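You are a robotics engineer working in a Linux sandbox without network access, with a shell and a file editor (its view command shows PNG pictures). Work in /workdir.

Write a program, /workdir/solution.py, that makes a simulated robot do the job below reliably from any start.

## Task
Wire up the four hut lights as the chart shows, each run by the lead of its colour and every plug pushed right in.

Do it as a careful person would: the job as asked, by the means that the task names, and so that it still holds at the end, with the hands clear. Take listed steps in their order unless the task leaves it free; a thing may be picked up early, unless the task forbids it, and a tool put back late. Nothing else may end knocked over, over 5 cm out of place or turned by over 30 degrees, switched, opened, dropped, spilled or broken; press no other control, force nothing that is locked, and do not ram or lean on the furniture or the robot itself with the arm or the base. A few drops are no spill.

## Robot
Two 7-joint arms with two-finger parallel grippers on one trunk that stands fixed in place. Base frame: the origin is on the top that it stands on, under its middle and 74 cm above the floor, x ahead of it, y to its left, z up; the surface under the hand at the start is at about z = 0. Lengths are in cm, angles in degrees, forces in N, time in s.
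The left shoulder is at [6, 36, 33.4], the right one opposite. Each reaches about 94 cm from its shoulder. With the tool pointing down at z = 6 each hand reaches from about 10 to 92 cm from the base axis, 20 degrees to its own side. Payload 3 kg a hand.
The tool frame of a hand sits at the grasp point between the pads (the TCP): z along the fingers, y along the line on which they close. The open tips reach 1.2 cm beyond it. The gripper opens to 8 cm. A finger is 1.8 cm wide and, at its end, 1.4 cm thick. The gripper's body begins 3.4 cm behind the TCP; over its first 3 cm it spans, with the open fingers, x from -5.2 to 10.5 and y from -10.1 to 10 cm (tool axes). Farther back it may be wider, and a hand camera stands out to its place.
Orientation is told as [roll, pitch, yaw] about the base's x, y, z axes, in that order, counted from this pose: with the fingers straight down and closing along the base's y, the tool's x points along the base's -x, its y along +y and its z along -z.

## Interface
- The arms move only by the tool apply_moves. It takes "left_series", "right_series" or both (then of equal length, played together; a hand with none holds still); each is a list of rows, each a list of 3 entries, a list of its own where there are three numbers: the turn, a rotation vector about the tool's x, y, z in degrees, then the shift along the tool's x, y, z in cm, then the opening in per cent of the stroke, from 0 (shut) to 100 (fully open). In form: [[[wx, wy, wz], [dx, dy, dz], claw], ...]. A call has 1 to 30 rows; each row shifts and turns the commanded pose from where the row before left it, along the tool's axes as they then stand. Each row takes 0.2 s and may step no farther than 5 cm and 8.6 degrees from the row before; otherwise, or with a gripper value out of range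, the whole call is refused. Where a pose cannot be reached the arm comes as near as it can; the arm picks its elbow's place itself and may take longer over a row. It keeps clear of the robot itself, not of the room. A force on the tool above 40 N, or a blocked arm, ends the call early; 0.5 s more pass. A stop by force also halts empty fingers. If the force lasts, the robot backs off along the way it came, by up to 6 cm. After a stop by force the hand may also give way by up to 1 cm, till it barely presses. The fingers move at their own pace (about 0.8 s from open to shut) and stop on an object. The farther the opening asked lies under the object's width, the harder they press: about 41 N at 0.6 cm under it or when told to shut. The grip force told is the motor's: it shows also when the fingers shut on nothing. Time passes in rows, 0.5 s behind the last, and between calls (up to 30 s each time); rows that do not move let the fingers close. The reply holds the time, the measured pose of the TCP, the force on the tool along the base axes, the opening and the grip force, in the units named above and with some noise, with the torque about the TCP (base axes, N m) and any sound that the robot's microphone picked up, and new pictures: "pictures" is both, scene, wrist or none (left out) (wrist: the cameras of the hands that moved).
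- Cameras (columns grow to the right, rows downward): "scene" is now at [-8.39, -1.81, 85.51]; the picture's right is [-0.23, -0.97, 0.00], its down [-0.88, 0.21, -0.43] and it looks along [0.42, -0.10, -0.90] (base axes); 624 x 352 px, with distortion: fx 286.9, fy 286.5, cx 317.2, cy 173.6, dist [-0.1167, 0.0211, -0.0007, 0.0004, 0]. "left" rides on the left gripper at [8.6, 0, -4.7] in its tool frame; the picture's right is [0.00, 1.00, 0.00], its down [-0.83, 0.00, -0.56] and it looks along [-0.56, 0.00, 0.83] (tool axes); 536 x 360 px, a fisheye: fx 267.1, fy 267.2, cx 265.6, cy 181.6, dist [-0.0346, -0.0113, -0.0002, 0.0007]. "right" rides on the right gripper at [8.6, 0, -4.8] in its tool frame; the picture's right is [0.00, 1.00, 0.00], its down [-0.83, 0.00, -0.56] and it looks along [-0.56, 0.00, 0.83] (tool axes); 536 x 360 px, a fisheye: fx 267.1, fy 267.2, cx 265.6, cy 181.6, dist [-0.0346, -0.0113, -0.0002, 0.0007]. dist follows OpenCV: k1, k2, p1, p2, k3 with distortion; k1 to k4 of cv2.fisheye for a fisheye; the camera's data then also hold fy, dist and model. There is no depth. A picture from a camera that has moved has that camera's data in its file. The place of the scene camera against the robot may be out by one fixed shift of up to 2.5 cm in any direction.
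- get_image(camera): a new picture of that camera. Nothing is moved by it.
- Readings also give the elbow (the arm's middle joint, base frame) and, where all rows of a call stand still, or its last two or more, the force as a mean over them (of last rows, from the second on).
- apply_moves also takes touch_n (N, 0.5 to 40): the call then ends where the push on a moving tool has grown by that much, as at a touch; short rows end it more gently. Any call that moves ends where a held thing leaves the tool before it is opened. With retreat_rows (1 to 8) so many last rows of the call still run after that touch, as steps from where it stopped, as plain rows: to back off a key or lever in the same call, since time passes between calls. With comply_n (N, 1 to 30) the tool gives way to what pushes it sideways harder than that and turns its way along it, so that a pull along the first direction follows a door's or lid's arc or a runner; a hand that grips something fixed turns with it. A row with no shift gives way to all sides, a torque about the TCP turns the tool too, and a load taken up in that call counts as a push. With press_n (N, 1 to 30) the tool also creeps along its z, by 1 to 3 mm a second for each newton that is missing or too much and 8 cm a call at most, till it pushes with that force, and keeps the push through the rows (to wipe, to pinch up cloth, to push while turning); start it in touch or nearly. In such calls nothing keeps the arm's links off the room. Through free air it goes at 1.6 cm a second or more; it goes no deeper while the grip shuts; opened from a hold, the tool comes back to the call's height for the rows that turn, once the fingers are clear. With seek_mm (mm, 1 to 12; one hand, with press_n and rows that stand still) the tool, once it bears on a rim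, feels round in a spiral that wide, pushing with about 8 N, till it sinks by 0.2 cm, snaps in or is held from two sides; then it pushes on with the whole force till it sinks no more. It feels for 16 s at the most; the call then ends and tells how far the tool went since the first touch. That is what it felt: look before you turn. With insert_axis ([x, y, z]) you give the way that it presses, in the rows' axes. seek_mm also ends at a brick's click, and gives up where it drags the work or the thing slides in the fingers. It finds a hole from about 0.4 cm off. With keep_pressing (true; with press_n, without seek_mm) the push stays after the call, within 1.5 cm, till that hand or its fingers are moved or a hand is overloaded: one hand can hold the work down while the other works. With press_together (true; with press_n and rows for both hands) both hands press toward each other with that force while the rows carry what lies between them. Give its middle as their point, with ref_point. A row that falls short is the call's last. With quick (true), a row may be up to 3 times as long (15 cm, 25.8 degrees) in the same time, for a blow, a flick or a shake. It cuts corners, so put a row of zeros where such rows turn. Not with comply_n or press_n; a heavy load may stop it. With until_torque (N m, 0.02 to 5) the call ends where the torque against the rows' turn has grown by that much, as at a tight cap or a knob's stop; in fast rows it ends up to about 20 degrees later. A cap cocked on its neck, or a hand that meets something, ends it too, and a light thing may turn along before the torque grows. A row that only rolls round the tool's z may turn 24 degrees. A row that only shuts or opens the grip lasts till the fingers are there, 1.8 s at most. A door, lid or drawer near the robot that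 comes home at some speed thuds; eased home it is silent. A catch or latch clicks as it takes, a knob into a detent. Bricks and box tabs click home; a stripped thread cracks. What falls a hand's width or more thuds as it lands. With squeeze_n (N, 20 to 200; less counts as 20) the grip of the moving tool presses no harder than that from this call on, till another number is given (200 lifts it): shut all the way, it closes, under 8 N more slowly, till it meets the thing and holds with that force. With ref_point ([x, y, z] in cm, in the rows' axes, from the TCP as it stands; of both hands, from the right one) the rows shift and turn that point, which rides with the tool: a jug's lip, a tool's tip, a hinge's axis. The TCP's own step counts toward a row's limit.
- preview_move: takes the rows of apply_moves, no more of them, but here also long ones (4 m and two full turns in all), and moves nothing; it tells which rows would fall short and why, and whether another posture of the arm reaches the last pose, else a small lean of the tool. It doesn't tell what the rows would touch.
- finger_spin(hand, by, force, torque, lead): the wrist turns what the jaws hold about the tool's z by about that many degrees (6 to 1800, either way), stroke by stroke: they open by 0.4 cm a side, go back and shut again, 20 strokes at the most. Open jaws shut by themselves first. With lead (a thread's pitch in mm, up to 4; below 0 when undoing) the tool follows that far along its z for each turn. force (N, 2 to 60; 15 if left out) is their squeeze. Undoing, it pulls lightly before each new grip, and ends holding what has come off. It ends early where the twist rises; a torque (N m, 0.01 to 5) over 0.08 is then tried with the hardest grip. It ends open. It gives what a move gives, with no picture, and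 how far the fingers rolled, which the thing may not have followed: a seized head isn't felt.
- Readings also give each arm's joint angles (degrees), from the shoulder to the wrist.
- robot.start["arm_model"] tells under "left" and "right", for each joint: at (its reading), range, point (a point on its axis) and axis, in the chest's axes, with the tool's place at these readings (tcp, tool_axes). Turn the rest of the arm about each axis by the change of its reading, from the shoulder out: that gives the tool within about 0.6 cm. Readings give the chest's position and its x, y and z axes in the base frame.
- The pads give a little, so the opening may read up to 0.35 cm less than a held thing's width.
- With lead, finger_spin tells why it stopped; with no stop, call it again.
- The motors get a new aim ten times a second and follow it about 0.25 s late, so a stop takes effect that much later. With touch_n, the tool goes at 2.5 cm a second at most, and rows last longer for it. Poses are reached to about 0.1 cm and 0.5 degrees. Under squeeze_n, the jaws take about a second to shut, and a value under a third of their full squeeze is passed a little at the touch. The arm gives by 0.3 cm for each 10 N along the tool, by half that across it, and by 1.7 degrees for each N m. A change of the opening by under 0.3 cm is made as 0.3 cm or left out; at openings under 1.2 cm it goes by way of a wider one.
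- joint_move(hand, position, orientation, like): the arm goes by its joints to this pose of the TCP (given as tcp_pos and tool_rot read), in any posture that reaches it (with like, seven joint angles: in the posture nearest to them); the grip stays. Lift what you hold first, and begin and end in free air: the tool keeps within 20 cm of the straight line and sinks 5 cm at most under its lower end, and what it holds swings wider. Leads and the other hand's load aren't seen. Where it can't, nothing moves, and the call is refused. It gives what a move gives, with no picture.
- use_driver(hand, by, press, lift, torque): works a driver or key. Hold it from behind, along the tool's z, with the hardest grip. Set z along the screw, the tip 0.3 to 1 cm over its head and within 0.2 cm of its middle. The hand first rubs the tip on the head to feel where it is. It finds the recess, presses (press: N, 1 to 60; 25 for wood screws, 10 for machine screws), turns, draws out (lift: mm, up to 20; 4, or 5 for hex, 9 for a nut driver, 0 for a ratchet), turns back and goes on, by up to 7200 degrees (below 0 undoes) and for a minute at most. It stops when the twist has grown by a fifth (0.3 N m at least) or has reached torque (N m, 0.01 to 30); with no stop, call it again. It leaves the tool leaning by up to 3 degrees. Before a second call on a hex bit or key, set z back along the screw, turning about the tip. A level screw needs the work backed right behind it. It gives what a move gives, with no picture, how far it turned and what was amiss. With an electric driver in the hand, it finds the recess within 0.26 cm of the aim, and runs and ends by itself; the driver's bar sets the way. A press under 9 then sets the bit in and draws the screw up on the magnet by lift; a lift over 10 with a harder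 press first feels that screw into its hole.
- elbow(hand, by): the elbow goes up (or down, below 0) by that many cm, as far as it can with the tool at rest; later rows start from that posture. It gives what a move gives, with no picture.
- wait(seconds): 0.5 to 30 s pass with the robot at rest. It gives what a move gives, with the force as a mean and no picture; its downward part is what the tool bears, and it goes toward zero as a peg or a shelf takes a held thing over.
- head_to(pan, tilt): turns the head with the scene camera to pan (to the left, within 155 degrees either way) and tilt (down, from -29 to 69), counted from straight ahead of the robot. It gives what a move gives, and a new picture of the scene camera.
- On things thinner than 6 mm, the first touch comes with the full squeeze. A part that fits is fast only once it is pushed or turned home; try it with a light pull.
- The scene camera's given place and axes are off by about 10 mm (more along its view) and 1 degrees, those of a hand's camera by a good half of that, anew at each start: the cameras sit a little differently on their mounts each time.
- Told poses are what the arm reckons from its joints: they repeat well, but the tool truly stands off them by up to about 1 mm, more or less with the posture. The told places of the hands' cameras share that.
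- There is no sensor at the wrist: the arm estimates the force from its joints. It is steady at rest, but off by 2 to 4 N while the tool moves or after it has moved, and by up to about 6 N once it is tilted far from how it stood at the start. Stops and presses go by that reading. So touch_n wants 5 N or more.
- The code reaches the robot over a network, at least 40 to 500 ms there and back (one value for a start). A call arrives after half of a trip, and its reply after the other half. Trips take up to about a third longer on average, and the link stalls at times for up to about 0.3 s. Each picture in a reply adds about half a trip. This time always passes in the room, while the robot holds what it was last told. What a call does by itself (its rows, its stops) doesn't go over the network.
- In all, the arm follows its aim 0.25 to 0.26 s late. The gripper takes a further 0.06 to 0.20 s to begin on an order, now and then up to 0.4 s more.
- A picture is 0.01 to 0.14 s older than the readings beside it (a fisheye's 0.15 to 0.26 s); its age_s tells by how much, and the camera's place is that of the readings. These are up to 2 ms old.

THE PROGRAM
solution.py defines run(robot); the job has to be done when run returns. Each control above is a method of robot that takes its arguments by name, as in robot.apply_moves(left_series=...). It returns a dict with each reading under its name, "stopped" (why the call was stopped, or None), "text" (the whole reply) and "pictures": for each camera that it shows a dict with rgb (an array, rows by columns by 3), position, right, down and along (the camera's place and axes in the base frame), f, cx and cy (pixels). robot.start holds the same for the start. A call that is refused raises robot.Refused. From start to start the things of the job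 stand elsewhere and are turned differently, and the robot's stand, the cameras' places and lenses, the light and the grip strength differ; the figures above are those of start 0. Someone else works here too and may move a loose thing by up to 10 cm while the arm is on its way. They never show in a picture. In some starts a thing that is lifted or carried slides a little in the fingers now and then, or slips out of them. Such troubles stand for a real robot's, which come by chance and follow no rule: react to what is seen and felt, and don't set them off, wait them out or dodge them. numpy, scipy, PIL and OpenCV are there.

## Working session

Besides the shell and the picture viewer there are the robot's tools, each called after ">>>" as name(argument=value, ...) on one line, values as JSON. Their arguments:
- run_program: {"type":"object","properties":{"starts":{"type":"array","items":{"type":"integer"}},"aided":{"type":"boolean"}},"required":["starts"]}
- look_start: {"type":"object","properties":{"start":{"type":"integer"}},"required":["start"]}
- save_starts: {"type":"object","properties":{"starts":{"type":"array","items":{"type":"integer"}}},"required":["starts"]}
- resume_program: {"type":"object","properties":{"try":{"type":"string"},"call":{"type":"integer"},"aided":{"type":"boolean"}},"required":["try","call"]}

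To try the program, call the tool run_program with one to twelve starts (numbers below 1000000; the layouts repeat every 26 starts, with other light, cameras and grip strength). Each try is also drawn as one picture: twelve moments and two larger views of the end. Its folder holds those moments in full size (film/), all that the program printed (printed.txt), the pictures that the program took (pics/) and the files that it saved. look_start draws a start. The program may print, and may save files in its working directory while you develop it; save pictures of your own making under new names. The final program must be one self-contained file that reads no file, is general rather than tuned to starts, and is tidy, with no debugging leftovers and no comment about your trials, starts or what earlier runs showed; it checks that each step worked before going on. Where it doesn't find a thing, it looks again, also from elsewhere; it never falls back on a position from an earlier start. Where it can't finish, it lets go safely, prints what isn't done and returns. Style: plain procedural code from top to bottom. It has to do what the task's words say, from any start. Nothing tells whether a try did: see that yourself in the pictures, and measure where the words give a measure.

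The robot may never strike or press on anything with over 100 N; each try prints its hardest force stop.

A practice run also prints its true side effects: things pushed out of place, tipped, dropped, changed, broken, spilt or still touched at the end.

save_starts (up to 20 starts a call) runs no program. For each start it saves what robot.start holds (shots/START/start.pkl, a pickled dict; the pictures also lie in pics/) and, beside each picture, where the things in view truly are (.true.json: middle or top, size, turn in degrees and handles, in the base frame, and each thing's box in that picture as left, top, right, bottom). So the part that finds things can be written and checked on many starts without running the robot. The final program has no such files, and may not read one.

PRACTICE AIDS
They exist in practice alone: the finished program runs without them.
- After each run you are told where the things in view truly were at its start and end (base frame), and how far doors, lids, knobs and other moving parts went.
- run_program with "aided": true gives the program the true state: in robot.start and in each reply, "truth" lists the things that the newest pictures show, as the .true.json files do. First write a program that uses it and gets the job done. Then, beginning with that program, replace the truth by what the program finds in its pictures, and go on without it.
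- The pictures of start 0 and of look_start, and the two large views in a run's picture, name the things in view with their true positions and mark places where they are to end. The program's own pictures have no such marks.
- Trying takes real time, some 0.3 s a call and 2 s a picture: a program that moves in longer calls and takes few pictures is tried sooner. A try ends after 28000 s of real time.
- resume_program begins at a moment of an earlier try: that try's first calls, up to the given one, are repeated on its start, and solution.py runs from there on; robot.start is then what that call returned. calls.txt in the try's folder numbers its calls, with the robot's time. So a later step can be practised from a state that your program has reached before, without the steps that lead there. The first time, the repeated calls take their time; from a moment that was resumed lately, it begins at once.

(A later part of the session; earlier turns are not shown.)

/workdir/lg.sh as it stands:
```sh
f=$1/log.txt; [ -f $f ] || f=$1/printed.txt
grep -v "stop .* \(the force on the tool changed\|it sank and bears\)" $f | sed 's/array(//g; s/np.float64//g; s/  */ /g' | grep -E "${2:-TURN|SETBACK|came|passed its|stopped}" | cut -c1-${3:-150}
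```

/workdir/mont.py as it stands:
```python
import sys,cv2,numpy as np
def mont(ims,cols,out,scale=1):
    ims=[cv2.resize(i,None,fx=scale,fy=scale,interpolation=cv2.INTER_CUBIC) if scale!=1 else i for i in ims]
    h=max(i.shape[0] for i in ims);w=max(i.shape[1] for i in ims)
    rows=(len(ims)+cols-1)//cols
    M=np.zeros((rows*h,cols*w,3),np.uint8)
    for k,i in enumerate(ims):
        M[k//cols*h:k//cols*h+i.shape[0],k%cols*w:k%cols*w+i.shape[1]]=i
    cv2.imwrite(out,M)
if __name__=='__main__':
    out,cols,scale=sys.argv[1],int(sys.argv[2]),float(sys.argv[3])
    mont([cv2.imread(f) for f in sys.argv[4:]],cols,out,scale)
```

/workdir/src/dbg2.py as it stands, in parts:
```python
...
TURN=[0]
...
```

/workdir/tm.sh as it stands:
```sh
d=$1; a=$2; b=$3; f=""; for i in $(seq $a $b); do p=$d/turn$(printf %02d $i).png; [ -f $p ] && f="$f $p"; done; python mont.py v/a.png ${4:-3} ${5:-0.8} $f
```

View /workdir/v/a.png

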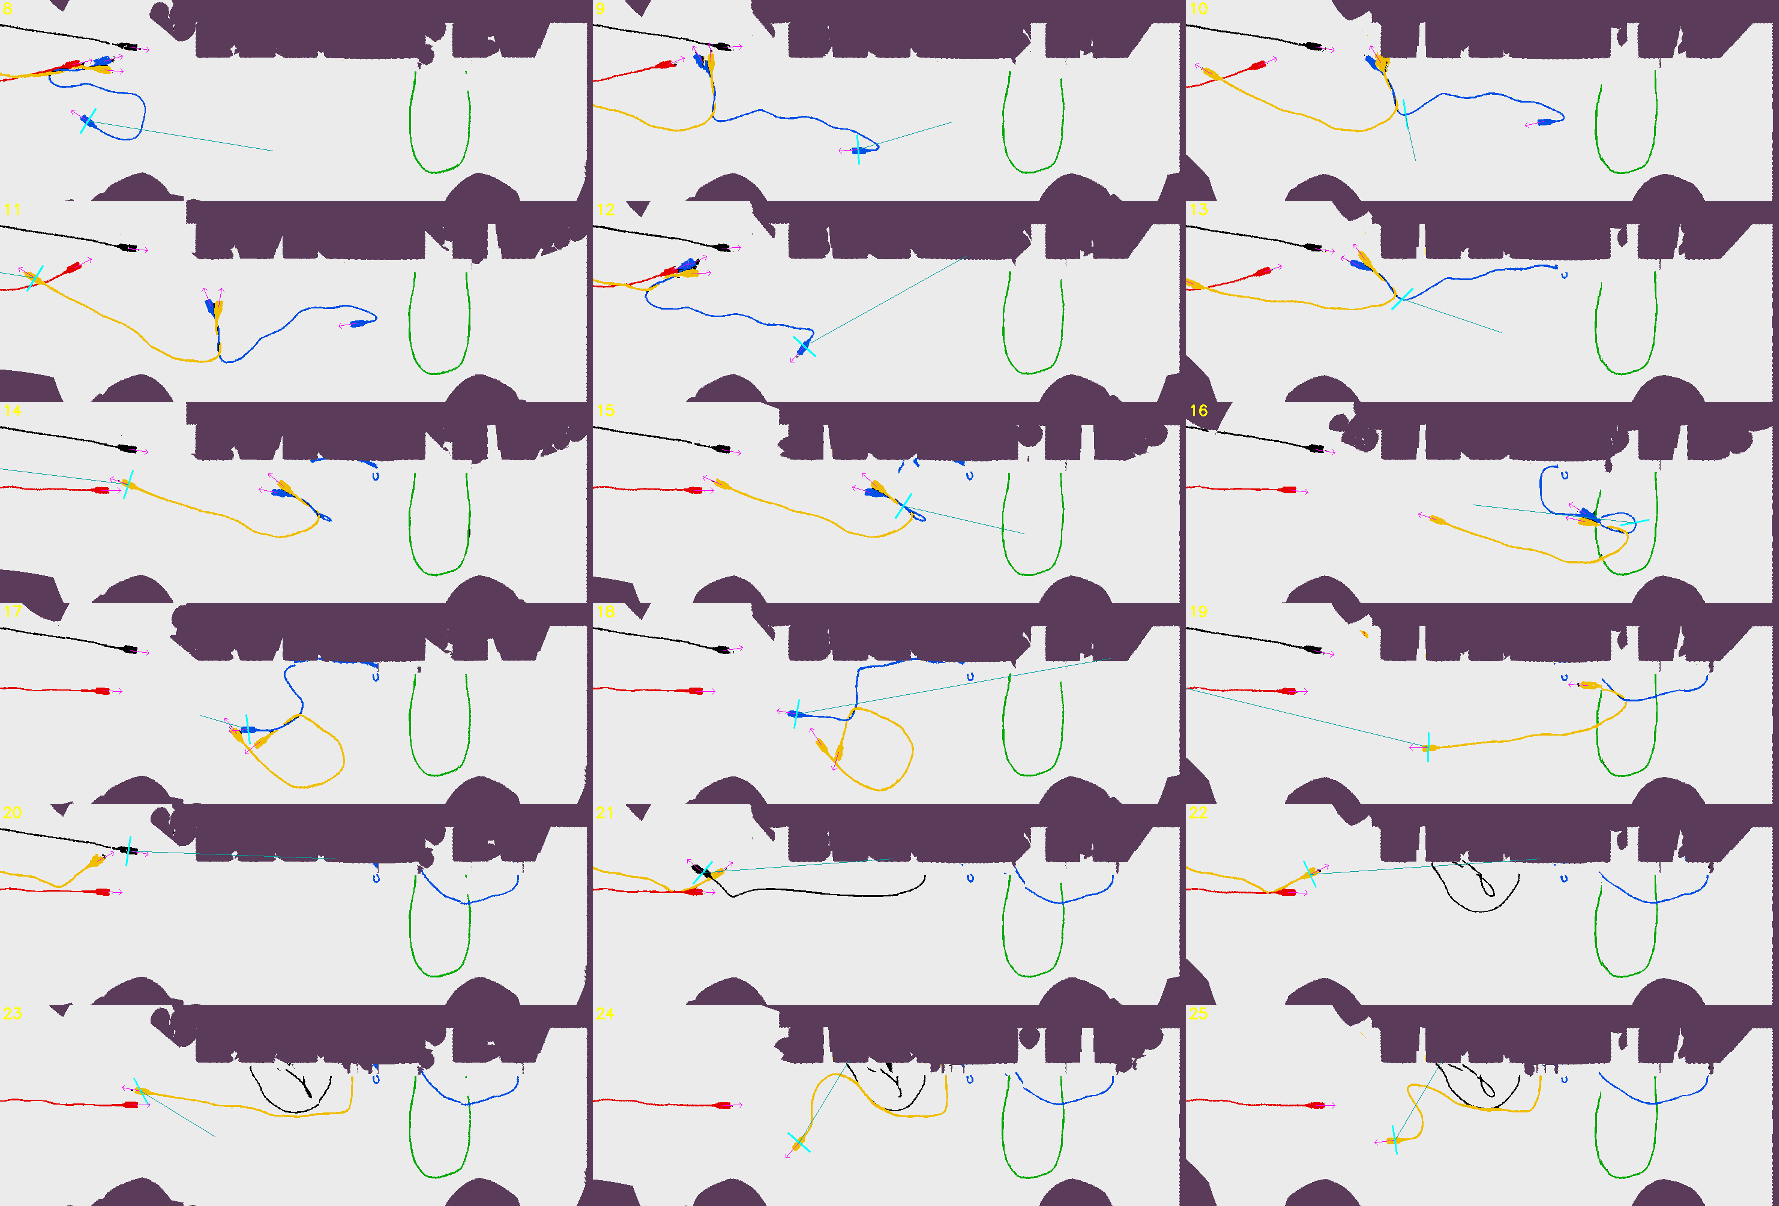

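```bash
cd /workdir && cat src/p4_row.py src/p5_leads.py
```

```text
# ---------------------------------------------------------------- the row of boxes

def on_row(behind, along, z=0.0):
    """A point given from the foot of the dimmer's front: behind that front, along the row to the left, and up."""
    origin, yaw = world["row"]
    return origin + behind * heading(yaw) + along * heading(yaw + 90) + z * UP


def row_coordinates(points):
    """How far points lie behind the row's front, and how far along it."""
    origin, yaw = world["row"]
    return (points - origin) @ heading(yaw), (points - origin) @ heading(yaw + 90)


def at_socket(name, before=0.0):
    return on_row(-before, SOCKETS[name], SOCKET_HEIGHT)


def set_row(origin, yaw, doubt):
    """Place the row, and with it the chart behind it, the shelf above, the walls and what stands at the table's end."""
    def box(front, back, along, width, low, high):
        size = np.array([back - front, width, high - low]) + 2 * doubt
        return block(on_row((front + back) / 2, along, (low + high) / 2), yaw, size)

    world["row"] = origin, yaw
    huts = [along for name, along in SOCKETS.items() if name.endswith("hut")]
    world["boxes"] = np.array([box(0, 6.5, 0, 20, -4, 5.4), box(0, 6.5, SOCKETS["cells"], 6.4, -4, 4)]
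                              + [box(0, 6.5, along, 6.4, -4, 4) for along in huts]
                              + [box(0.3, 6.3, along, 7.2, 4, 11.4) for along in huts])
    room = [box(8.5, 99, ROW_END - 50, 100, -50, 13), box(12, 99, ROW_END - 50, 100, -50, 27),
            box(6, 99, 0, 400, 60, 200), box(32, 99, 0, 400, -50, 200), box(-200, 99, SIDE_WALL - 50, 100, -50, 200),
            box(-200, 99, FREE_END + 50, 100, -50, 9)]
    world["blocks"] = np.vstack([world["boxes"], room])


def colour_strengths(image, white):
    """For each hut's colour, how strongly each pixel of an image shows it."""
    hue, strength, bright = cv2.split(cv2.cvtColor(np.float32(image / white), cv2.COLOR_RGB2HSV))
    return {colour: strength * (abs(wrap(hue - wanted)) < 25) * (bright > 0.1) for colour, wanted in HUES.items()}


def thickest(strength):
    """The pixel in the middle of the largest spot of a colour."""
    share = cv2.GaussianBlur(np.float32(strength > 0.4), (0, 0), 6)
    return np.unravel_index(share.argmax(), share.shape)


def spot_row(view):
    """Place the row roughly, by the huts' roofs in a picture of the scene camera; tells whether all four showed."""
    grid = level_grid(np.arange(15, 70, 0.4), np.arange(-75, 55, 0.4), 9.0)
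    top = sample(view, grid)
    roofs = [grid[thickest(part)] for part in colour_strengths(top, np.median(top[top.any(-1)], axis=0)).values()]
    origin, yaw, misses = lay_row([SOCKETS[f"{colour} hut"] for colour in HUES], np.array(roofs))
    if misses.max() < 2.5:
        set_row(origin - 4.8 * heading(yaw), yaw, 2.5)
    return misses.max() < 2.5


def lay_row(alongs, places, weights=None):
    """Origin and yaw of the row that has these points at these distances along it, and how far each is off."""
    alongs = np.array(alongs)
    yaw = yaw_of(np.polyfit(alongs, places, 1, w=weights)[0]) - 90
    origins = (places - alongs[:, None] * heading(yaw + 90)) * [1, 1, 0]
    origin = np.average(origins, axis=0, weights=weights)
    return origin, yaw, np.linalg.norm(origins - origin, axis=1)


def socket_strength(view, places):
    """How much the picture at each place differs from a small upright ring around it."""
    tones = np.log(view["rgb"].astype(np.float32) + 12)

    def around(radius, count):
        return np.array([sample(view, places + radius * np.array([0, np.cos(a), np.sin(a)]), tones, (np.nan,) * 3)
                         for a in np.arange(count) * 2 * np.pi / count])

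    steps = around(0.65, 8) - around(0.15, 4).mean(0)
    return np.nan_to_num(np.sort((steps * unit(steps.mean(0) + 1e-6)).sum(-1), axis=0)[1])


def find_sockets(views):
    """Place the row exactly, by its sockets in several views; tells whether they showed."""
    step, (origin, yaw), alongs = 0.06, world["row"], np.array(list(SOCKETS.values()))
    xs, ys = origin[0] + np.arange(-10, 10, step), origin[1] + np.arange(-40, 43, step)
    grid = level_grid(xs, ys, SOCKET_HEIGHT)
    weights = np.array([(np.maximum((grid - v["place"])[..., 0], 1) / ((grid - v["place"]) ** 2).sum(-1)) ** 4
                        for v in views])
    strength = (np.array([socket_strength(view, grid) for view in views]) * weights).sum(0) / weights.sum(0)
    strength = cv2.GaussianBlur(np.float32(strength), (0, 0), 1.5)
    wide = np.sqrt(ndimage.maximum_filter(np.maximum(strength, 0), 5))
    best, shifts = (0, None), np.mgrid[-140:141:2, -140:141:2].reshape(2, -1).T
    for turn in np.arange(-4, 4, 0.2):
        cells = np.int32((origin + alongs[:, None] * heading(yaw + turn + 90) - grid[0, 0])[:, :2] / step)
        tries = np.clip(cells + shifts[:, None], 6, np.array(wide.shape) - 7)
        score = wide[tries[..., 0], tries[..., 1]].sum(1)
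        best = max(best, (score.max(), tries[score.argmax()]), key=lambda pair: pair[0])
    places, peaks = [], []
    for i, j in best[1]:
        window = strength[i - 6:i + 7, j - 6:j + 7]
        crest = np.maximum(window - 0.6 * window.max(), 0) + 1e-9
        places.append(np.average(grid[i - 6:i + 7, j - 6:j + 7].reshape(-1, 3), axis=0, weights=crest.ravel()))
        peaks.append(np.clip(window.max(), 0.01, 0.5))
    origin, yaw, misses = lay_row(alongs, np.array(places), np.array(peaks))
    found = ((np.array(peaks) > 0.15) & (misses < 0.3)).sum() >= 6
    if found:
        set_row(origin, yaw, 0.0)
    return found


def read_chart(view):
    """The two sockets that each lead joins on the chart, from right to left; None if the view doesn't show it plainly.

    Between the drawn yellow and green huts, the four coloured lines rise side by side to sockets 1 to 4."""
    heights, alongs = np.meshgrid(np.arange(25, 4, -0.12), np.arange(36, -36, -0.15), indexing="ij")
    sheet = sample(view, on_row(11.3 + 0.73 * heights[..., None], alongs[..., None], heights[..., None]))
    strengths = colour_strengths(sheet, cv2.medianBlur(sheet, 61) + 1.0)
    shares = np.linspace(0.15, 0.85, 141)
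    left, right = (np.array(thickest(strengths[colour])) for colour in ("yellow", "green"))
    band = (left + shares[:, None] * (right - left) + np.arange(34, 47)[:, None, None] * [1, 0]).T
    profiles = {colour: ndimage.map_coordinates(strengths[colour], band, order=1).mean(1) for colour in HUES}
    colours = sorted(HUES, key=lambda colour: profiles[colour].argmax())
    steps = np.diff([shares[profiles[colour].argmax()] for colour in colours])
    if min(profile.max() for profile in profiles.values()) < 0.15 or abs(steps - 0.1).max() > 0.035:
        return None
    wiring = {"black": ("cells", "IN"), **{colour: (f"{colour} hut", str(k + 1)) for k, colour in enumerate(colours)}}
    return dict(sorted(wiring.items(), key=lambda lead: max(SOCKETS[name] for name in lead[1])))


# ---------------------------------------------------------------- seeing the leads

BARE, UNSEEN, CELL = 0, 255, 0.125
MARK = {colour: number + 1 for number, colour in enumerate([*HUES, "black"])}
FAN = np.array([heading(angle)[:2] for angle in range(0, 360, 6)])


def hidden_pixels(view):
    """Where the picture shows the boxes, the robot's own parts or the rim of the lens."""
    hidden = np.zeros(view["rgb"].shape[:2], np.uint8)
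    hidden[cv2.dilate(np.uint8(cv2.blur(view["rgb"], (5, 5)).max(-1) < 8), np.ones((15, 15))) > 0] = 1
    lattice = np.mgrid[-1:1:2j, -1:1:5j, -1:1:2j].reshape(3, -1).T
    for box in world["boxes"]:
        corners = box[:3] + (lattice * (box[4:] + 0.25)) @ Rotation.from_euler("z", -box[3], degrees=True).as_matrix()
        corners[:, 2] = np.maximum(corners[:, 2], 0)
        if ((corners - view["place"]) @ view["axes"][2]).min() > 0:
            cv2.fillConvexPoly(hidden, cv2.convexHull(np.int32(to_pixels(view, corners))), 1)
    position, axes, gap = view["tool"]
    fingers = hand_balls(gap)[len(HAND_BALLS):]
    parts = np.vstack([np.c_[position + fingers[:, :3] @ axes.T, fingers[:, 3] + 0.45], POSTS + [0, 0, 0, 0.5]])
    for part in parts[(parts[:, :3] - view["place"]) @ view["axes"][2] > parts[:, 3]]:
        sight = unit(part[:3] - view["place"])
        across = unit(np.cross(sight, view["axes"][0] + view["axes"][1]))
        rim = part[:3] + part[3] * FAN @ [across, np.cross(sight, across)]
        cv2.fillConvexPoly(hidden, np.int32(to_pixels(view, rim)), 1)
    return hidden > 0


def tint_of(rgb, table, white):
    """The share of each colour that a pixel lacks against the table; as near to grey as it may be where overexposed."""
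    tint = 1 - rgb / np.where(table > 245, np.float32(white * (table / white).max(-1, keepdims=True)), table)
    return np.where(rgb > 243, tint.min(-1, keepdims=True), tint)


def mark_colours(view):
    """The view with a mark for each pixel: bare table, the colour of a lead, or unseen."""
    def blur(image, spread):
        return cv2.GaussianBlur(np.float32(image), (0, 0), spread)

    hidden, rgb = hidden_pixels(view), blur(view["rgb"], 0.5)
    rays = to_rays(view, np.stack(np.meshgrid(np.arange(rgb.shape[1]), np.arange(rgb.shape[0])), -1))
    behind, along = row_coordinates(view["place"] + rays * view["place"][2] / np.maximum(-rays[..., 2:], 0.02))
    hidden |= (behind > np.where(along > ROW_END + 2, 16, 7)) | (along < SIDE_WALL + 1)
    pixels_per_cm = view["f"] / max(view["place"][2], 13)
    span = 2 * int(1.3 * pixels_per_cm) + 1
    filled = np.where(hidden[..., None], np.median(view["rgb"][~hidden], axis=0), view["rgb"])
    table = np.float32(cv2.medianBlur(np.uint8(filled), 2 * span + 1)) + 1
    for _ in range(2):
        loss = 1 - rgb / table
        covered = np.uint8((loss.max(-1) > 0.4) | (np.ptp(loss, axis=-1) > 0.14))
        bare = ~hidden & (cv2.dilate(covered, np.ones((5, 5))) == 0)
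        weight = blur(bare, 0.7 * pixels_per_cm)[..., None] + 0.02
        table = (blur(rgb * bare[..., None], 0.7 * pixels_per_cm) + 0.02 * table) / weight
    loss = (1 - rgb / table) * ~hidden[..., None]
    deepest = cv2.dilate(blur(loss.max(-1), 0.5), np.ones((7, 7)))
    world["white"][view["hand"]] += table[bare & (table.max(-1) < 240)].sum(0)
    tint = blur(tint_of(rgb, table, world["white"][view["hand"]]) * ~hidden[..., None], 1.3)
    hue = cv2.cvtColor(1 - tint, cv2.COLOR_RGB2HSV)[..., 0]
    marks = np.argmin([abs(wrap(hue - wanted)) for wanted in HUES.values()], axis=0) + 1
    light = rgb.mean(-1) * ~hidden
    around = cv2.morphologyEx(light, cv2.MORPH_CLOSE, cv2.getStructuringElement(cv2.MORPH_ELLIPSE, (span, span)))
    grey = np.ptp(tint, axis=-1) < 0.21 * tint.max(-1)
    marks[grey] = np.where((deepest > 0.45) & (light < 0.7 * around), MARK["black"], BARE)[grey]
    marks[loss.max(-1) < np.clip(0.6 * deepest, 0.24, 0.48)] = BARE
    return dict(view, marks=np.uint8(np.where(hidden, UNSEEN, marks)))


def barrel_outline(view, middle, axis):
    """Pixels all round the outline of a plug's barrel."""
    side = unit(np.cross(axis, UP))
    ring = middle + PLUG_RADIUS * FAN[::2] @ [side, np.cross(side, axis)]
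    centre = to_pixels(view, middle)
    rims = to_pixels(view, np.vstack([ring + BARREL_HALF * axis, ring - BARREL_HALF * axis])) - centre
    return centre + FAN * ((rims @ FAN.T).max(0) / np.maximum(FAN @ FAN.T, 1e-3)).min(1)[:, None]


def dipped(middle, yaw, dip):
    """Middle and axis of a plug whose cord holds its back end up, so that it stands on its nose at this angle."""
    cos, sin, _ = heading(dip)
    height = max(PLUG_RADIUS * cos + BARREL_HALF * abs(sin), PIN_RADIUS * cos + PIN_END * sin)
    return middle + (height - PLUG_RADIUS) * UP, cos * heading(yaw) - sin * UP


def fit_plug(views, colour, middle, yaw, freedom, dip=0.0):
    """Move a plug, as freely as given in x, y, z, yaw and dip, till its outline fits the views.

    Gives its middle, its axis and the share of its outline that fits the last view."""
    fields = []
    for view in views:
        own, scale = view["marks"] == MARK[colour], np.linalg.norm(middle - view["place"]) / view["f"]
        outside = cv2.distanceTransform(np.uint8(~own & (view["marks"] != UNSEEN)), cv2.DIST_L2, 5)
        inside = cv2.distanceTransform(np.uint8(own), cv2.DIST_L2, 5)
        fields.append(cv2.GaussianBlur(outside - inside, (0, 0), 0.8) * scale)

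    def pose(change):
        change = change * freedom
        return dipped(middle + change[:3], yaw + change[3], dip + change[4])

    def outlines(change):
        return [barrel_outline(view, *pose(change))[:, ::-1].T for view in views]

    def misses(change):
        gaps = [ndimage.map_coordinates(field, outline, order=1, mode="nearest")
                for field, outline in zip(fields, outlines(change))]
        return np.r_[np.concatenate(gaps), 0.08 * change]

    change = np.zeros(5)
    for scale in (0.3, 0.1):
        change = least_squares(lambda x: misses(x - 1), change + 1, loss="cauchy", f_scale=scale, diff_step=0.02,
                               max_nfev=25).x - 1
    seen = ndimage.map_coordinates(views[-1]["marks"], outlines(change)[-1], order=0, cval=UNSEEN) != UNSEEN
    fitting = (abs(misses(change)[-5 - len(FAN):-5]) < 0.2) & seen
    return *pose(change), fitting.sum() / max(seen.sum(), len(FAN) / 3)


def marks_in(view, points):
    return ndimage.map_coordinates(view["marks"], to_pixels(view, points)[:, ::-1].T, order=0, cval=UNSEEN)


def on_map(table, values, points, outside):
    cells = np.atleast_2d(points - table["grid"][0, 0])[:, :2].T / CELL
    return ndimage.map_coordinates(values, cells, order=0, cval=outside).reshape(points.shape[:-1])


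def marks_on(table, points):
    return on_map(table, table["marks"], points, UNSEEN)


def foreign(marks, colour):
    """Which marks belong to another lead than this one."""
    return (marks != BARE) & (marks != UNSEEN) & (marks != MARK[colour])


def patch(middle, yaw, along, across):
    """Points that fill a level rectangle, given by its ranges along yaw and across it."""
    steps = [np.linspace(low, high, int((high - low) / 0.15) + 1) for low, high in (along, across)]
    return middle + (steps[0][:, None, None] * heading(yaw) + steps[1][:, None] * heading(yaw + 90)).reshape(-1, 3)


def best_view(views, middle, reach=2.0):
    """The view that shows a place from nearest, with least of it hidden."""
    around = patch(middle, 0, (-reach, reach), (-reach, reach))
    return min(views, key=lambda v: np.linalg.norm(v["place"] - middle) + 40 * (marks_in(v, around) == UNSEEN).mean())


def without_seated(view):
    """The view with the plugs that sit in sockets blanked out."""
    marks = view["marks"].copy()
    for name in world["seated"]:
        for before in (BARREL_HALF, BARREL_HALF + 0.8):
            outline = np.int32(barrel_outline(view, at_socket(name, before), heading(world["row"][1])))
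            cv2.fillPoly(marks, [outline], UNSEEN)
            cv2.polylines(marks, [outline], True, UNSEEN, 3)
    return dict(view, marks=marks)


def map_table(views, end):
    """The table from above up to this end, each place as the nearest view shows it, and the loose plugs on it."""
    views = [without_seated(view) for view in views]
    origin = world["row"][0]
    grid = level_grid(np.arange(3, origin[0] + 14, CELL), origin[1] + np.arange(SIDE_WALL, end, CELL), 0.3)
    marks, nearest = np.full(grid.shape[:2], UNSEEN, np.uint8), np.full(grid.shape[:2], 52.0)
    for view in views:
        pixels = to_pixels(view, grid).astype(np.float32)
        shown = cv2.remap(view["marks"], pixels[..., 0], pixels[..., 1], cv2.INTER_NEAREST, borderValue=UNSEEN)
        distance = np.linalg.norm(grid - view["place"], axis=-1)
        better = (shown != UNSEEN) & (distance < nearest)
        marks[better], nearest[better] = shown[better], distance[better]
    crowding = {colour: cv2.GaussianBlur(np.float32(foreign(marks, colour)), (0, 0), 1.5 / CELL) for colour in MARK}
    table = {"grid": grid, "marks": marks, "crowding": crowding, "views": views}
    table["plugs"] = [plug for colour in MARK for plug in find_plugs(table, colour)]
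    return table


def plug_near(views, colour, middle):
    """The plug that best fits a blob: its boot and cord tell which way its pin points."""
    def share(view, yaw, along, across):
        return (marks_in(view, patch(middle, yaw, along, across)) == MARK[colour]).mean()

    def tail(yaw):
        behind = best_view(views, middle - 2.6 * heading(yaw), 0.8)
        return max(share(one, yaw, (-3.4, -1.9), (-0.6, 0.6)) for one in (view, behind))

    view = best_view(views, middle)
    yaw = max(range(0, 180, 10), key=lambda yaw: share(view, yaw, (-2.1, 2.1), (-0.45, 0.45)))
    middle, axis, fit = fit_plug([view], colour, middle, yaw, [1, 1, 0, 30, 0])
    yaw = yaw_of(axis)
    tails = [tail(yaw), tail(yaw + 180)]
    barrel = marks_in(view, patch(middle, yaw, (-1.1, 1.1), (-0.5, 0.5)))
    return {"colour": colour, "middle": middle, "yaw": wrap(yaw + 180 * np.argmax(tails)), "view": view,
            "fit": fit * (barrel != BARE).mean() * (barrel != UNSEEN).mean(), "tail": min(np.ptp(tails), 0.25),
            "covered": foreign(barrel, colour).mean()}


def find_plugs(table, colour):
    """The loose plugs of one lead: blobs much thicker than a cord."""
    thick = cv2.GaussianBlur(np.float32(table["marks"] == MARK[colour]), (0, 0), 0.4 / CELL)
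    found, plugs = [], []
    while thick.max() > 0.65 and len(found) < 8:
        cell = np.unravel_index(thick.argmax(), thick.shape)
        blob = np.linalg.norm(table["grid"] - table["grid"][cell], axis=-1) < 1.8
        middle = table["grid"][blob & (thick > 0.6)].mean(0) * [1, 1, 0] + PLUG_RADIUS * UP
        thick[blob] = 0
        found.append(plug_near(table["views"], colour, middle))
    for plug in sorted(found, key=lambda plug: -plug["fit"] - plug["tail"]):
        if plug["fit"] > 0.5 and all(box_distance(plug["middle"], plug_block(other)[None]) > 0.5 for other in plugs):
            plugs.append(plug)
    return plugs[:2 - len(seated_ends(colour))]


def plug_block(plug):
    return block(plug["middle"] - 0.2 * heading(plug["yaw"]), plug["yaw"], [4.0, 1.3, 1.4])


def seated_ends(colour):
    return [name for name in world["wiring"][colour] if name in world["seated"]]


def trace_cord(table, colour, ends):
    """Points on a lead's cord, the cord's direction at each, and the length of cord from each end to each point."""
    pixels = table["grid"][table["marks"] == MARK[colour]] * [1, 1, 0]
    points, yaws = [end * [1, 1, 0] for end in ends], [0.0] * len(ends)
    for i in np.unique(np.round(pixels / 1.2), axis=0, return_index=True)[1]:
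        near = pixels[np.linalg.norm(pixels - pixels[i], axis=1) < 1.0]
        if len(near) > 20:
            spread, axes = np.linalg.eigh(np.cov(near[:, :2].T))
            if spread[1] > 6 * spread[0]:
                points.append(near.mean(0))
                yaws.append(yaw_of(axes[:, 1]))
    points = np.array(points)
    hops = np.linalg.norm(points[:, None] - points, axis=-1) + 1e-3
    lengths = dijkstra(hops + 0.1 * np.maximum(hops - 2.5, 0) ** 2, indices=range(len(ends)))
    return points[len(ends):], np.array(yaws[len(ends):]), lengths[:, len(ends):]
```

```bash
cd /workdir && sh lg.sh runs/043_start70235 "TURN|SETBACK|pressed|SNAP" 130 | awk '$1>=1200 && $1<2300'; sh tm.sh runs/043_start70235 17 34 3 0.6; sh lg.sh runs/043_start70240 "TURN|SETBACK|pressed|SNAP|WIDE" 130 | awk '$1>=900 && $1<2480'
```

```text
1226 seek 20 [32.48 -0.44 3.42] 1.25 [-3.7 1.6 0.3] SNAP
1246 TURN 21 black [28.8 46.2] 78 left cells turn 0 tilt 30 tips 0.12 cost 2.00 cpu 1.3
1278 seek 20 [32.59 7.15 3.57] 1.23 [-3.9 1. -1.4] SNAP
1304 TURN 22 yellow [36.1 47.6] -93 left 1 turn 0 tilt 12 tips 0.12 cost 1.42 cpu 2.1
1356 straighten 16 [32.65 -4.17 3.61] 1.23 [-14.9 2.1 6.2] SNAP
1378 TURN 23 yellow [25. 42.] 79 left tow plug [25. 42.] to [22.5 -5.4] turn 160 tilt 30 tips 0.33 cost 4.48 cpu 6.2
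1442 TURN 24 yellow [24. -5.5] 1 left yellow hut turn -40 tilt 30 tips 0.12 cost 1.75 cpu 0.8
1541 SETBACK it did not go in
1570 TURN 25 yellow [25.7 -5.1] -12 left yellow hut turn -20 tilt 30 tips 0.12 cost 2.92 cpu 0.8
1664 SETBACK it did not go in
1693 TURN 26 yellow [28.5 -4.5] -7 right yellow hut turn 20 tilt 30 tips 0.12 cost 1.97 cpu 1.3
1791 SETBACK it did not go in
1835 pressed 1 False
1844 SETBACK the right arm found no way
1863 TURN 28 yellow [26.3 -4.9] 0 left tow cord [22.1 -3.1] to [ 14.6 -14.5] turn 114 tilt 8 tips -0.05 cost -2.92 cpu 0.5
1911 TURN 29 yellow [30.3 -7. ] 9 right tow cord [22.8 -7.7] to [16.5 9.5] turn 162 tilt 8 tips -0.05 cost 0.16 cpu 1.5
1962 TURN 30 yellow [24.9 7.3] 56 right tow plug [24.9 7.3] to [22.4 15.6] turn 0 tilt 8 tips 0.33 cost 2.41 cpu 0.5
1991 SETBACK the right arm found no way
2012 TURN 31 yellow [22.8 15.2] 78 left yellow hut turn 0 tilt 30 tips 0.12 cost 3.05 cpu 0.9
2044 seek 20 [32.43 16.12 3.53] 1.25 [-3.7 -0.2 0.2] SNAP
2073 TURN 32 yellow [ 15.4 -15.2] -117 left 1 turn 20 tilt 12 tips 0.12 cost 0.79 cpu 0.9
2139 straighten 20 [32.69 -4.48 3.24] 1.23 [-19.3 -5.2 7.6] SNAP
2161 TURN 33 red [26.1 53.3] -107 left 3 turn -20 tilt 12 tips 0.12 cost 2.10 cpu 7.8
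2210 seek 20 [ 32.66 -12.45 3.4 ] 1.23 [-3.2 1.3 -1.3] SNAP
2229 TURN 34 red [21.3 30.8] 81 right red hut turn 40 tilt 30 tips 0.12 cost 4.61 cpu 1.3
2271 seek 20 [32.19 24.95 3.46] 1.25 [ 0.5 -2. 0.9] SNAP
921 TURN 13 blue [ 29.3 -33.2] -79 right blue hut turn -20 tilt 30 tips 0.12 cost 2.39 cpu 0.8
967 seek 20 [ 37.46 -48.52 3.56] 1.24 [ 0.6 -3.2 -2.3] SNAP
996 TURN 14 blue [29.9 -0.3] 101 right 2 turn -40 tilt 12 tips 0.33 cost 2.09 cpu 0.6
1007 SETBACK it does not lie as it did
1033 TURN 15 blue [29.9 -0.4] 90 left 2 turn -40 tilt 12 tips 0.33 cost 3.10 cpu 0.5
1114 SETBACK it did not go in
1157 WIDE 2
1157 TURN 16 blue [ 38.5 -21.1] 0 left tow cord [ 30.6 -19.1] to [ 17.5 -21.6] turn -33 tilt 8 tips -0.05 cost 4.66 cpu 2.5
1221 TURN 17 blue [ 25.1 -22.8] -60 left tow cord [ 13.9 -19.8] to [ 29.5 -42.6] turn -54 tilt 30 tips -0.05 cost 4.85 cpu 3.6
1245 SETBACK the fingers did not get it
1268 TURN 18 blue [ 24.7 -22.7] -62 left tow cord [ 13.5 -22.4] to [ 29.5 -42.6] turn -38 tilt 30 tips -0.05 cost 5.65 cpu 2.6
1327 TURN 19 blue [ 26.4 -36.4] 120 right 2 turn 0 tilt 12 tips 0.33 cost 3.81 cpu 2.5
1372 seek 20 [ 37.61 -18.39 3.57] 1.24 [-1.4 -3.4 -0.3] SNAP
1401 TURN 20 red [35.1 25.7] 80 left tow cord [30.4 6.7] to [40.4 76.7] turn -35 tilt 8 tips -0.05 cost 5.20 cpu 1.5
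1466 TURN 21 yellow [38.9 37.8] -98 left 1 turn 0 tilt 12 tips 0.12 cost 3.27 cpu 1.7
1512 seek 20 [ 37.78 -14.46 3.47] 1.2 [-2.9 1.5 0.6] SNAP
1535 TURN 22 yellow [37. 33.2] 79 left yellow hut turn 0 tilt 30 tips 0.33 cost 2.48 cpu 1.1
1586 straighten 16 [37.15 6.19 3.75] 1.2 [-14.1 5.9 -3.5] SNAP
1620 TURN 23 red [24.6 41.4] 88 left tow plug [24.6 41.4] to [40.4 96.4] turn 160 tilt 8 tips 0.33 cost 4.23 cpu 2.0
1684 TURN 24 black [40.6 54.3] -108 left tow plug [40.6 54.3] to [27.5 2.4] turn 0 tilt 8 tips 0.33 cost -2.56 cpu 7.0
1755 TURN 25 black [27.5 1.5] -102 left IN turn 0 tilt 12 tips 0.12 cost 0.33 cpu 1.6
1792 seek 20 [ 37.72 -10.5 3.47] 1.2 [-3.3 1. 1.2] SNAP
1819 TURN 26 black [30.8 38.7] 101 right cells turn 0 tilt 12 tips 0.33 cost 2.00 cpu 1.4
1883 straighten 16 [38.31 -2.96 3.35] 1.24 [ -6.9 4.2 -10.5] SNAP
1908 TURN 27 red [32.3 -0.3] -112 left tow plug [32.3 -0.3] to [ 21.5 -15.6] turn 160 tilt 30 tips 0.33 cost -0.61 cpu 0.8
1998 pressed cells False
2020 TURN 29 black [ 27.5 -13.8] 50 left cells turn 20 tilt 30 tips 0.12 cost 1.30 cpu 0.6
2059 seek 20 [37.17 -2.85 3.45] 1.24 [-3.7 -0.3 1.7] SNAP
2088 TURN 30 red [34.1 36.8] 71 left red hut turn 20 tilt 30 tips 0.12 cost 1.69 cpu 2.8
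2133 seek 20 [37.13 15.09 3.61] 1.2 [-4. -0.3 0.4] SNAP
2181 WIDE 2
2181 TURN 31 red [ 37.7 -10.2] 0 right tow cord [34.9 -5.5] to [19.5 23.4] turn 94 tilt 8 tips -0.05 cost 5.59 cpu 0.7
2244 TURN 32 red [23.5 17.7] -82 right 3 turn 0 tilt 12 tips 0.12 cost 1.23 cpu 1.3
2332 seek 28 [ 37.82 -22.48 2.93] 1.2 [ 0.2 -1.7 -1.4] SNAP
2397 pressed red hut True
2410 pressed yellow hut True
2432 pressed cells True
2445 pressed IN True
2459 pressed 1 True
2473 pressed 2 True
```

View /workdir/v/a.png

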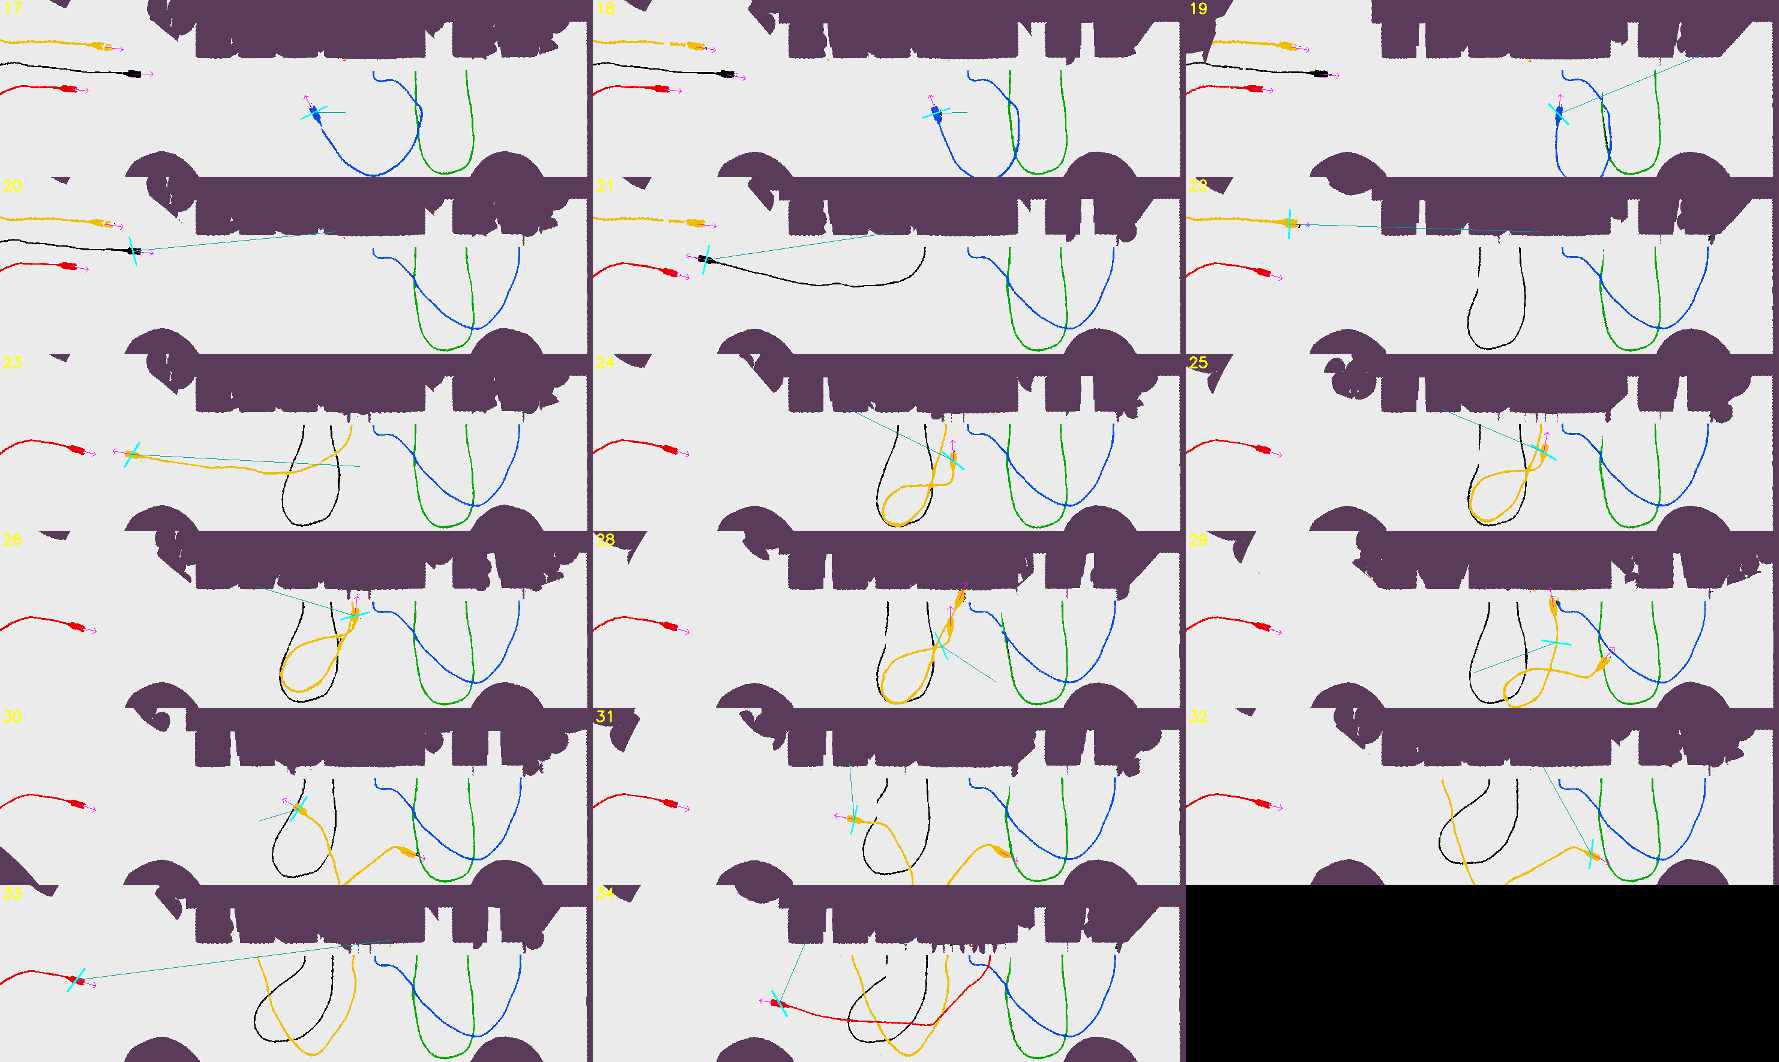

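```bash
cd /workdir && cat > tw.py <<'E'
import re,glob,sys,numpy as np
SOCK={"red hut": 33.5, "yellow hut": 24.5, "cells": 15.5, "IN": 8.0, "1": 4.0, "2": 0.0, "3": -4.0, "4": -8.0,"green hut": -20.0, "blue hut": -30.0}
W={'green': ('green hut', '4'), 'blue': ('blue hut', '2'), 'black': ('cells', 'IN'), 'yellow': ('yellow hut', '1'), 'red': ('red hut', '3')}
rows=[]
for pat in sys.argv[1:]:
  for f in sorted(glob.glob(pat+'/log.txt')):
    L=open(f).read().split('\n'); seated=set(); T=[]; org=None
    for l in L:
        l=l.replace('array(','').replace('np.float64','')
        m=re.match(r'\d+ row \[([^\]]*)\]',l)
        if m: org=np.array(m.group(1).split(),float)
        m=re.match(r'(\d+) TURN (\d+) (\w+) \[([^\]]*)\] (-?\d+) (\w+) (.*) turn (-?\d+) tilt',l)
        if m:
            what=m.group(7); c=m.group(3)
            T.append(dict(t=int(m.group(1)),n=int(m.group(2)),c=c,p=np.array(m.group(4).split(),float),yaw=int(m.group(5)),hand=m.group(6),what=what,seated=[s for s in W[c] if s in seated],ok=False))
        if 'SNAP' in l and T and T[-1]['what'] in SOCK and not T[-1]['ok']: seated.add(T[-1]['what']); T[-1]['ok']=True
        m=re.match(r'\d+ pressed (.*) False',l)
        if m: seated.discard(m.group(1))
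    for i,t in enumerate(T):
        if t['what'].startswith('tow') and len(t['seated'])==1:
            nx=next((u for u in T[i+1:] if u['c']==t['c']),None)
            if nx is None: continue
            free=[s for s in W[t['c']] if s not in t['seated']][0]
            a,fr=SOCK[t['seated'][0]],SOCK[free]; al=nx['p'][1]-org[1]
            rows.append((t['c'],free,t['what'].split()[1],round(t['p'][1]-org[1]),round((al-a)*np.sign(fr-a)),round(al),round(nx['p'][0]-org[0]),nx['yaw'],'OK' if nx['ok'] else 'tow' if nx['what'].startswith('tow') else 'FAIL',f.split('/')[1],t['n']))
for r in sorted(rows,key=lambda r:(r[1],r[4])): print(*r)
E
python tw.py 'runs/039_*' 'runs/040_*' 'runs/043_*' 'runs/031_*' | column -t | head -120
```

```text
bash: column: command not found
Exception ignored on flushing sys.stdout:
BrokenPipeError: [Errno 32] Broken pipe
```

```bash
cd /workdir && python tw.py 'runs/039_*' 'runs/040_*' 'runs/043_*' 'runs/031_*' | head -120
```

```text
blue 2 cord -4 12 -18 -13 120 OK 043_start70240 18
blue 2 cord -3 26 -4 -14 -60 tow 043_start70240 16
blue 2 cord -4 26 -4 -15 -62 tow 043_start70240 17
red 3 cord 8 -3 36 -16 -82 OK 043_start70240 31
green 4 plug -6 21 1 -14 0 OK 040_start61124 12
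green 4 cord 29 40 20 -14 82 OK 040_start61117 7
green 4 cord 27 41 21 -12 83 OK 040_start61120 9
blue blue hut plug 26 -36 36 -12 79 OK 043_start70244 17
blue blue hut cord -5 -26 26 -15 97 tow 043_start70244 16
blue blue hut cord 37 -25 25 -16 78 tow 043_start70235 14
blue blue hut cord 42 -20 20 -7 73 tow 043_start70244 13
blue blue hut plug 25 -18 18 -12 38 tow 043_start70235 15
blue blue hut plug 11 -17 17 -18 79 tow 040_start61109 29
blue blue hut plug 17 -15 15 -12 71 tow 040_start61109 30
blue blue hut plug 18 -12 12 -12 27 tow 043_start70235 16
blue blue hut plug -3 -11 11 -12 59 tow 040_start61109 28
blue blue hut plug 6 -9 9 -14 43 tow 040_start61109 18
blue blue hut plug 3 -8 8 -14 43 tow 040_start61109 14
blue blue hut plug 8 -8 8 -17 60 tow 040_start61109 15
blue blue hut plug 9 -8 8 -17 50 tow 040_start61109 19
blue blue hut plug 8 -8 8 -14 43 tow 040_start61109 20
blue blue hut plug 8 -8 8 -16 50 tow 040_start61109 21
blue blue hut plug 0 -6 6 -12 31 tow 040_start61109 17
blue blue hut plug 12 -6 6 -12 20 tow 043_start70235 17
blue blue hut plug -4 -3 3 -16 29 tow 040_start61109 13
blue blue hut plug 8 0 0 -15 35 tow 040_start61109 16
blue blue hut plug 15 0 0 -10 42 tow 040_start61109 32
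blue blue hut plug 6 0 0 -12 -6 OK 043_start70235 18
blue blue hut cord 8 3 -3 -15 84 tow 040_start61109 27
blue blue hut plug -22 4 -4 -15 -7 tow 040_start61109 12
blue blue hut cord 20 5 -5 -12 58 tow 043_start70244 15
blue blue hut plug 0 9 -9 -11 -19 OK 040_start61109 33
black cells cord 21 -6 2 -7 77 tow 040_start61105 14
black cells plug 2 -6 2 -7 72 tow 040_start61105 15
black cells plug 2 -5 3 -14 -31 OK 040_start61105 16
black cells cord 12 15 23 -11 98 FAIL 039_start60062 11
black cells plug 55 25 33 -16 44 OK 040_start61118 14
black cells cord 56 31 39 -20 77 OK 043_start70229 15
black cells cord 51 32 40 -13 77 OK 039_start60070 10
green green hut plug -38 -13 5 -12 72 OK 039_start60021 6
red red hut cord 39 37 33 -12 78 OK 040_start61117 21
yellow yellow hut plug 51 -5 -1 -13 9 OK 040_start61109 25
yellow yellow hut plug 50 -1 3 -11 1 FAIL 043_start70235 23
yellow yellow hut plug 52 30 34 -15 71 OK 043_start70229 19
yellow yellow hut plug 48 31 35 -17 139 FAIL 043_start70244 23
yellow yellow hut cord 51 39 43 -8 79 OK 043_start70228 14
```

```bash
cd /workdir && for f in runs/03[019]_*/log.txt runs/04*/log.txt; do d=$(dirname $f); s=$(sh lg.sh $d "TURN [0-9]+ blue" 200 | sed -E 's/.* TURN ([0-9]+) blue \[[^]]*\] -?[0-9]+ (l|r)[a-z]+ (tow plug|tow cord|blue hut|2).*cost ([-0-9.]+).*/\2:\3(\4)/; s/tow //; s/blue hut/HUT/' | tr '\n' ' '); n=${d##*start}; echo "$n L$((n%26)) $s"; done | cut -c1-230
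```

```text
261 L1 l:plug(3.23) r:plug(3.45) r:plug(-2.19) l:plug(2.23) l:HUT(1.66) r:2(0.99) 
265 L5 l:plug(3.35) r:plug(3.45) r:plug(-2.20) l:plug(2.15) l:cord(2.42) l:cord(2.63) r:2(3.15) l:plug(5.33) r:HUT(3.07) 
267 L7 l:plug(4.31) r:plug(3.53) r:plug(-2.07) l:HUT(2.10) l:cord(1.96) l:plug(2.15) l:cord(2.23) r:2(2.32) l:plug(5.14) l:plug(5.24) r:HUT(3.50) 
270 L10 l:plug(3.04) r:plug(3.48) r:plug(-2.16) l:HUT(2.30) r:2(1.02) 
271 L11 l:cord(4.52) r:plug(3.35) r:plug(-2.35) l:plug(2.49) l:HUT(2.00) r:2(0.94) 
273 L13 l:cord(5.33) l:plug(0.11) l:plug(2.85) r:plug(3.08) l:plug(3.53) r:HUT(3.20) r:2(0.76) 
158 L2 l:plug(2.99) l:HUT(3.22) r:2(1.24) 
216 L8 l:plug(3.62) l:HUT(3.17) r:2(1.03) 
272 L12 l:cord(3.92) l:HUT(3.38) r:2(1.24) 
275 L15 l:plug(3.35) l:HUT(3.18) r:2(1.22) 
276 L16 l:plug(3.70) r:plug(3.85) r:plug(-1.85) l:plug(2.15) l:HUT(1.79) r:2(0.95) 
280 L20 l:cord(4.88) r:plug(3.55) r:plug(-2.59) l:plug(2.57) l:HUT(2.02) r:2(0.87) 
283 L23 l:plug(3.83) l:HUT(3.26) r:2(1.42) 
60001 L19 l:plug(4.06) l:HUT(2.42) r:2(1.15) 
60014 L6 l:plug(2.95) l:HUT(3.30) r:2(1.31) 
60021 L13 l:cord(5.51) r:plug(-0.96) l:plug(0.76) l:plug(2.86) r:HUT(3.07) r:2(0.91) 
60035 L1 l:plug(3.30) r:plug(3.41) r:plug(-2.20) l:plug(2.19) l:HUT(1.86) r:2(0.95) 
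60041 L7 l:plug(4.45) r:plug(3.47) r:plug(-2.03) l:HUT(1.98) r:2(1.08) 
60047 L13 l:cord(5.51) r:plug(3.59) r:plug(3.21) r:plug(-1.69) l:plug(2.30) l:plug(3.74) r:HUT(2.97) l:2(1.15) 
60049 L15 l:cord(4.51) r:plug(-3.24) l:plug(1.56) l:HUT(2.67) r:2(0.88) 
60050 L16 l:plug(3.71) r:plug(3.63) r:plug(-2.07) l:HUT(1.94) r:2(1.03) 
60062 L2 l:plug(3.37) l:HUT(2.90) r:2(1.52) 
60063 L3 r:plug(9.37) l:plug(4.42) l:HUT(3.07) r:2(1.27) 
60070 L10 l:plug(3.30) l:HUT(3.47) r:2(1.17) 
60080 L20 l:cord(4.75) r:plug(3.56) r:plug(-2.34) l:plug(2.02) l:HUT(3.10) l:2(0.91) 
61102 L2 l:plug(2.93) l:HUT(3.14) r:2(1.23) 
61105 L5 l:plug(3.30) r:plug(3.46) r:plug(-2.16) l:plug(2.33) l:HUT(1.85) r:2(0.97) 
61109 L9 l:plug(3.43) r:plug(4.20) r:plug(0.11) l:plug(2.78) l:cord(0.31) r:2(3.55) l:plug(5.83) l:plug(4.53) l:plug(5.40) l:plug(5.68) l:plug(6.06) l:plug(6.74) l:plug(5.93) r:plug(7.53) r:plug(8.00) r:plug(8.89) l:cord(10.15) l:
61111 L11 r:plug(10.14) l:plug(4.06) l:HUT(3.28) r:2(1.42) 
61112 L12 l:cord(5.61) r:plug(-1.26) r:plug(1.01) l:plug(2.27) l:HUT(1.45) r:2(1.85) 
61114 L14 l:plug(4.04) r:plug(2.89) r:plug(3.44) r:plug(-2.14) l:plug(3.39) r:HUT(3.22) r:2(0.85) 
61117 L17 l:plug(3.21) r:cord(-6.32) l:plug(-1.06) l:HUT(2.07) r:2(1.00) 
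61118 L18 r:plug(1.05) r:plug(1.53) l:HUT(2.67) l:2(1.20) 
61120 L20 l:cord(4.67) r:plug(-0.60) l:plug(2.33) l:HUT(2.39) l:2(0.85) 
61122 L22 l:plug(3.85) l:HUT(3.34) r:2(1.41) 
61123 L23 l:plug(3.58) l:HUT(3.41) r:2(1.39) 
61124 L24 r:plug(-0.34) l:plug(1.16) l:plug(1.12) r:plug(2.98) l:plug(2.79) l:HUT(3.60) r:2(0.97) 
70228 L2 l:plug(3.06) l:HUT(3.04) r:2(1.29) 
70229 L3 l:cord(6.28) l:cord(7.22) l:cord(7.89) l:plug(1.39) l:plug(2.89) l:plug(3.02) r:plug(4.01) l:HUT(3.26) r:2(0.94) 
70231 L5 r:plug(1.50) r:2(2.33) l:HUT(2.46) 
70235 L9 l:plug(3.44) l:plug(4.53) r:plug(0.71) l:cord(3.33) l:plug(2.81) l:2(2.48) l:cord(5.73) r:plug(4.74) l:plug(5.07) l:plug(4.99) l:plug(5.89) l:HUT(3.38) 
70237 L11 l:cord(4.58) l:HUT(3.44) r:2(1.55) 
70238 L12 l:plug(3.15) l:HUT(3.12) r:2(1.43) 
70240 L14 l:plug(3.38) r:plug(3.11) r:plug(3.49) r:plug(3.77) l:plug(-2.07) l:plug(3.89) r:HUT(2.39) r:2(2.09) l:2(3.10) l:cord(4.66) l:cord(4.85) l:cord(5.65) r:2(3.81) 
70241 L15 l:plug(2.98) l:HUT(2.74) l:2(1.57) r:2(2.60) 
70242 L16 l:plug(3.69) r:plug(3.76) r:plug(-1.93) l:plug(2.14) l:HUT(1.73) r:2(0.93) 
70244 L18 l:cord(4.57) l:plug(-0.07) r:plug(-0.62) r:cord(-2.78) r:2(0.08) r:cord(5.71) l:cord(5.79) l:cord(7.37) l:plug(5.30) r:HUT(2.18) 
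70247 L21 l:plug(3.42) l:plug(-13.55) r:2(0.73) r:HUT(2.06) 
70251 L25 l:plug(3.40) r:plug(4.47) r:plug(1.46) l:plug(3.24) l:HUT(2.31) l:2(1.34) 
```

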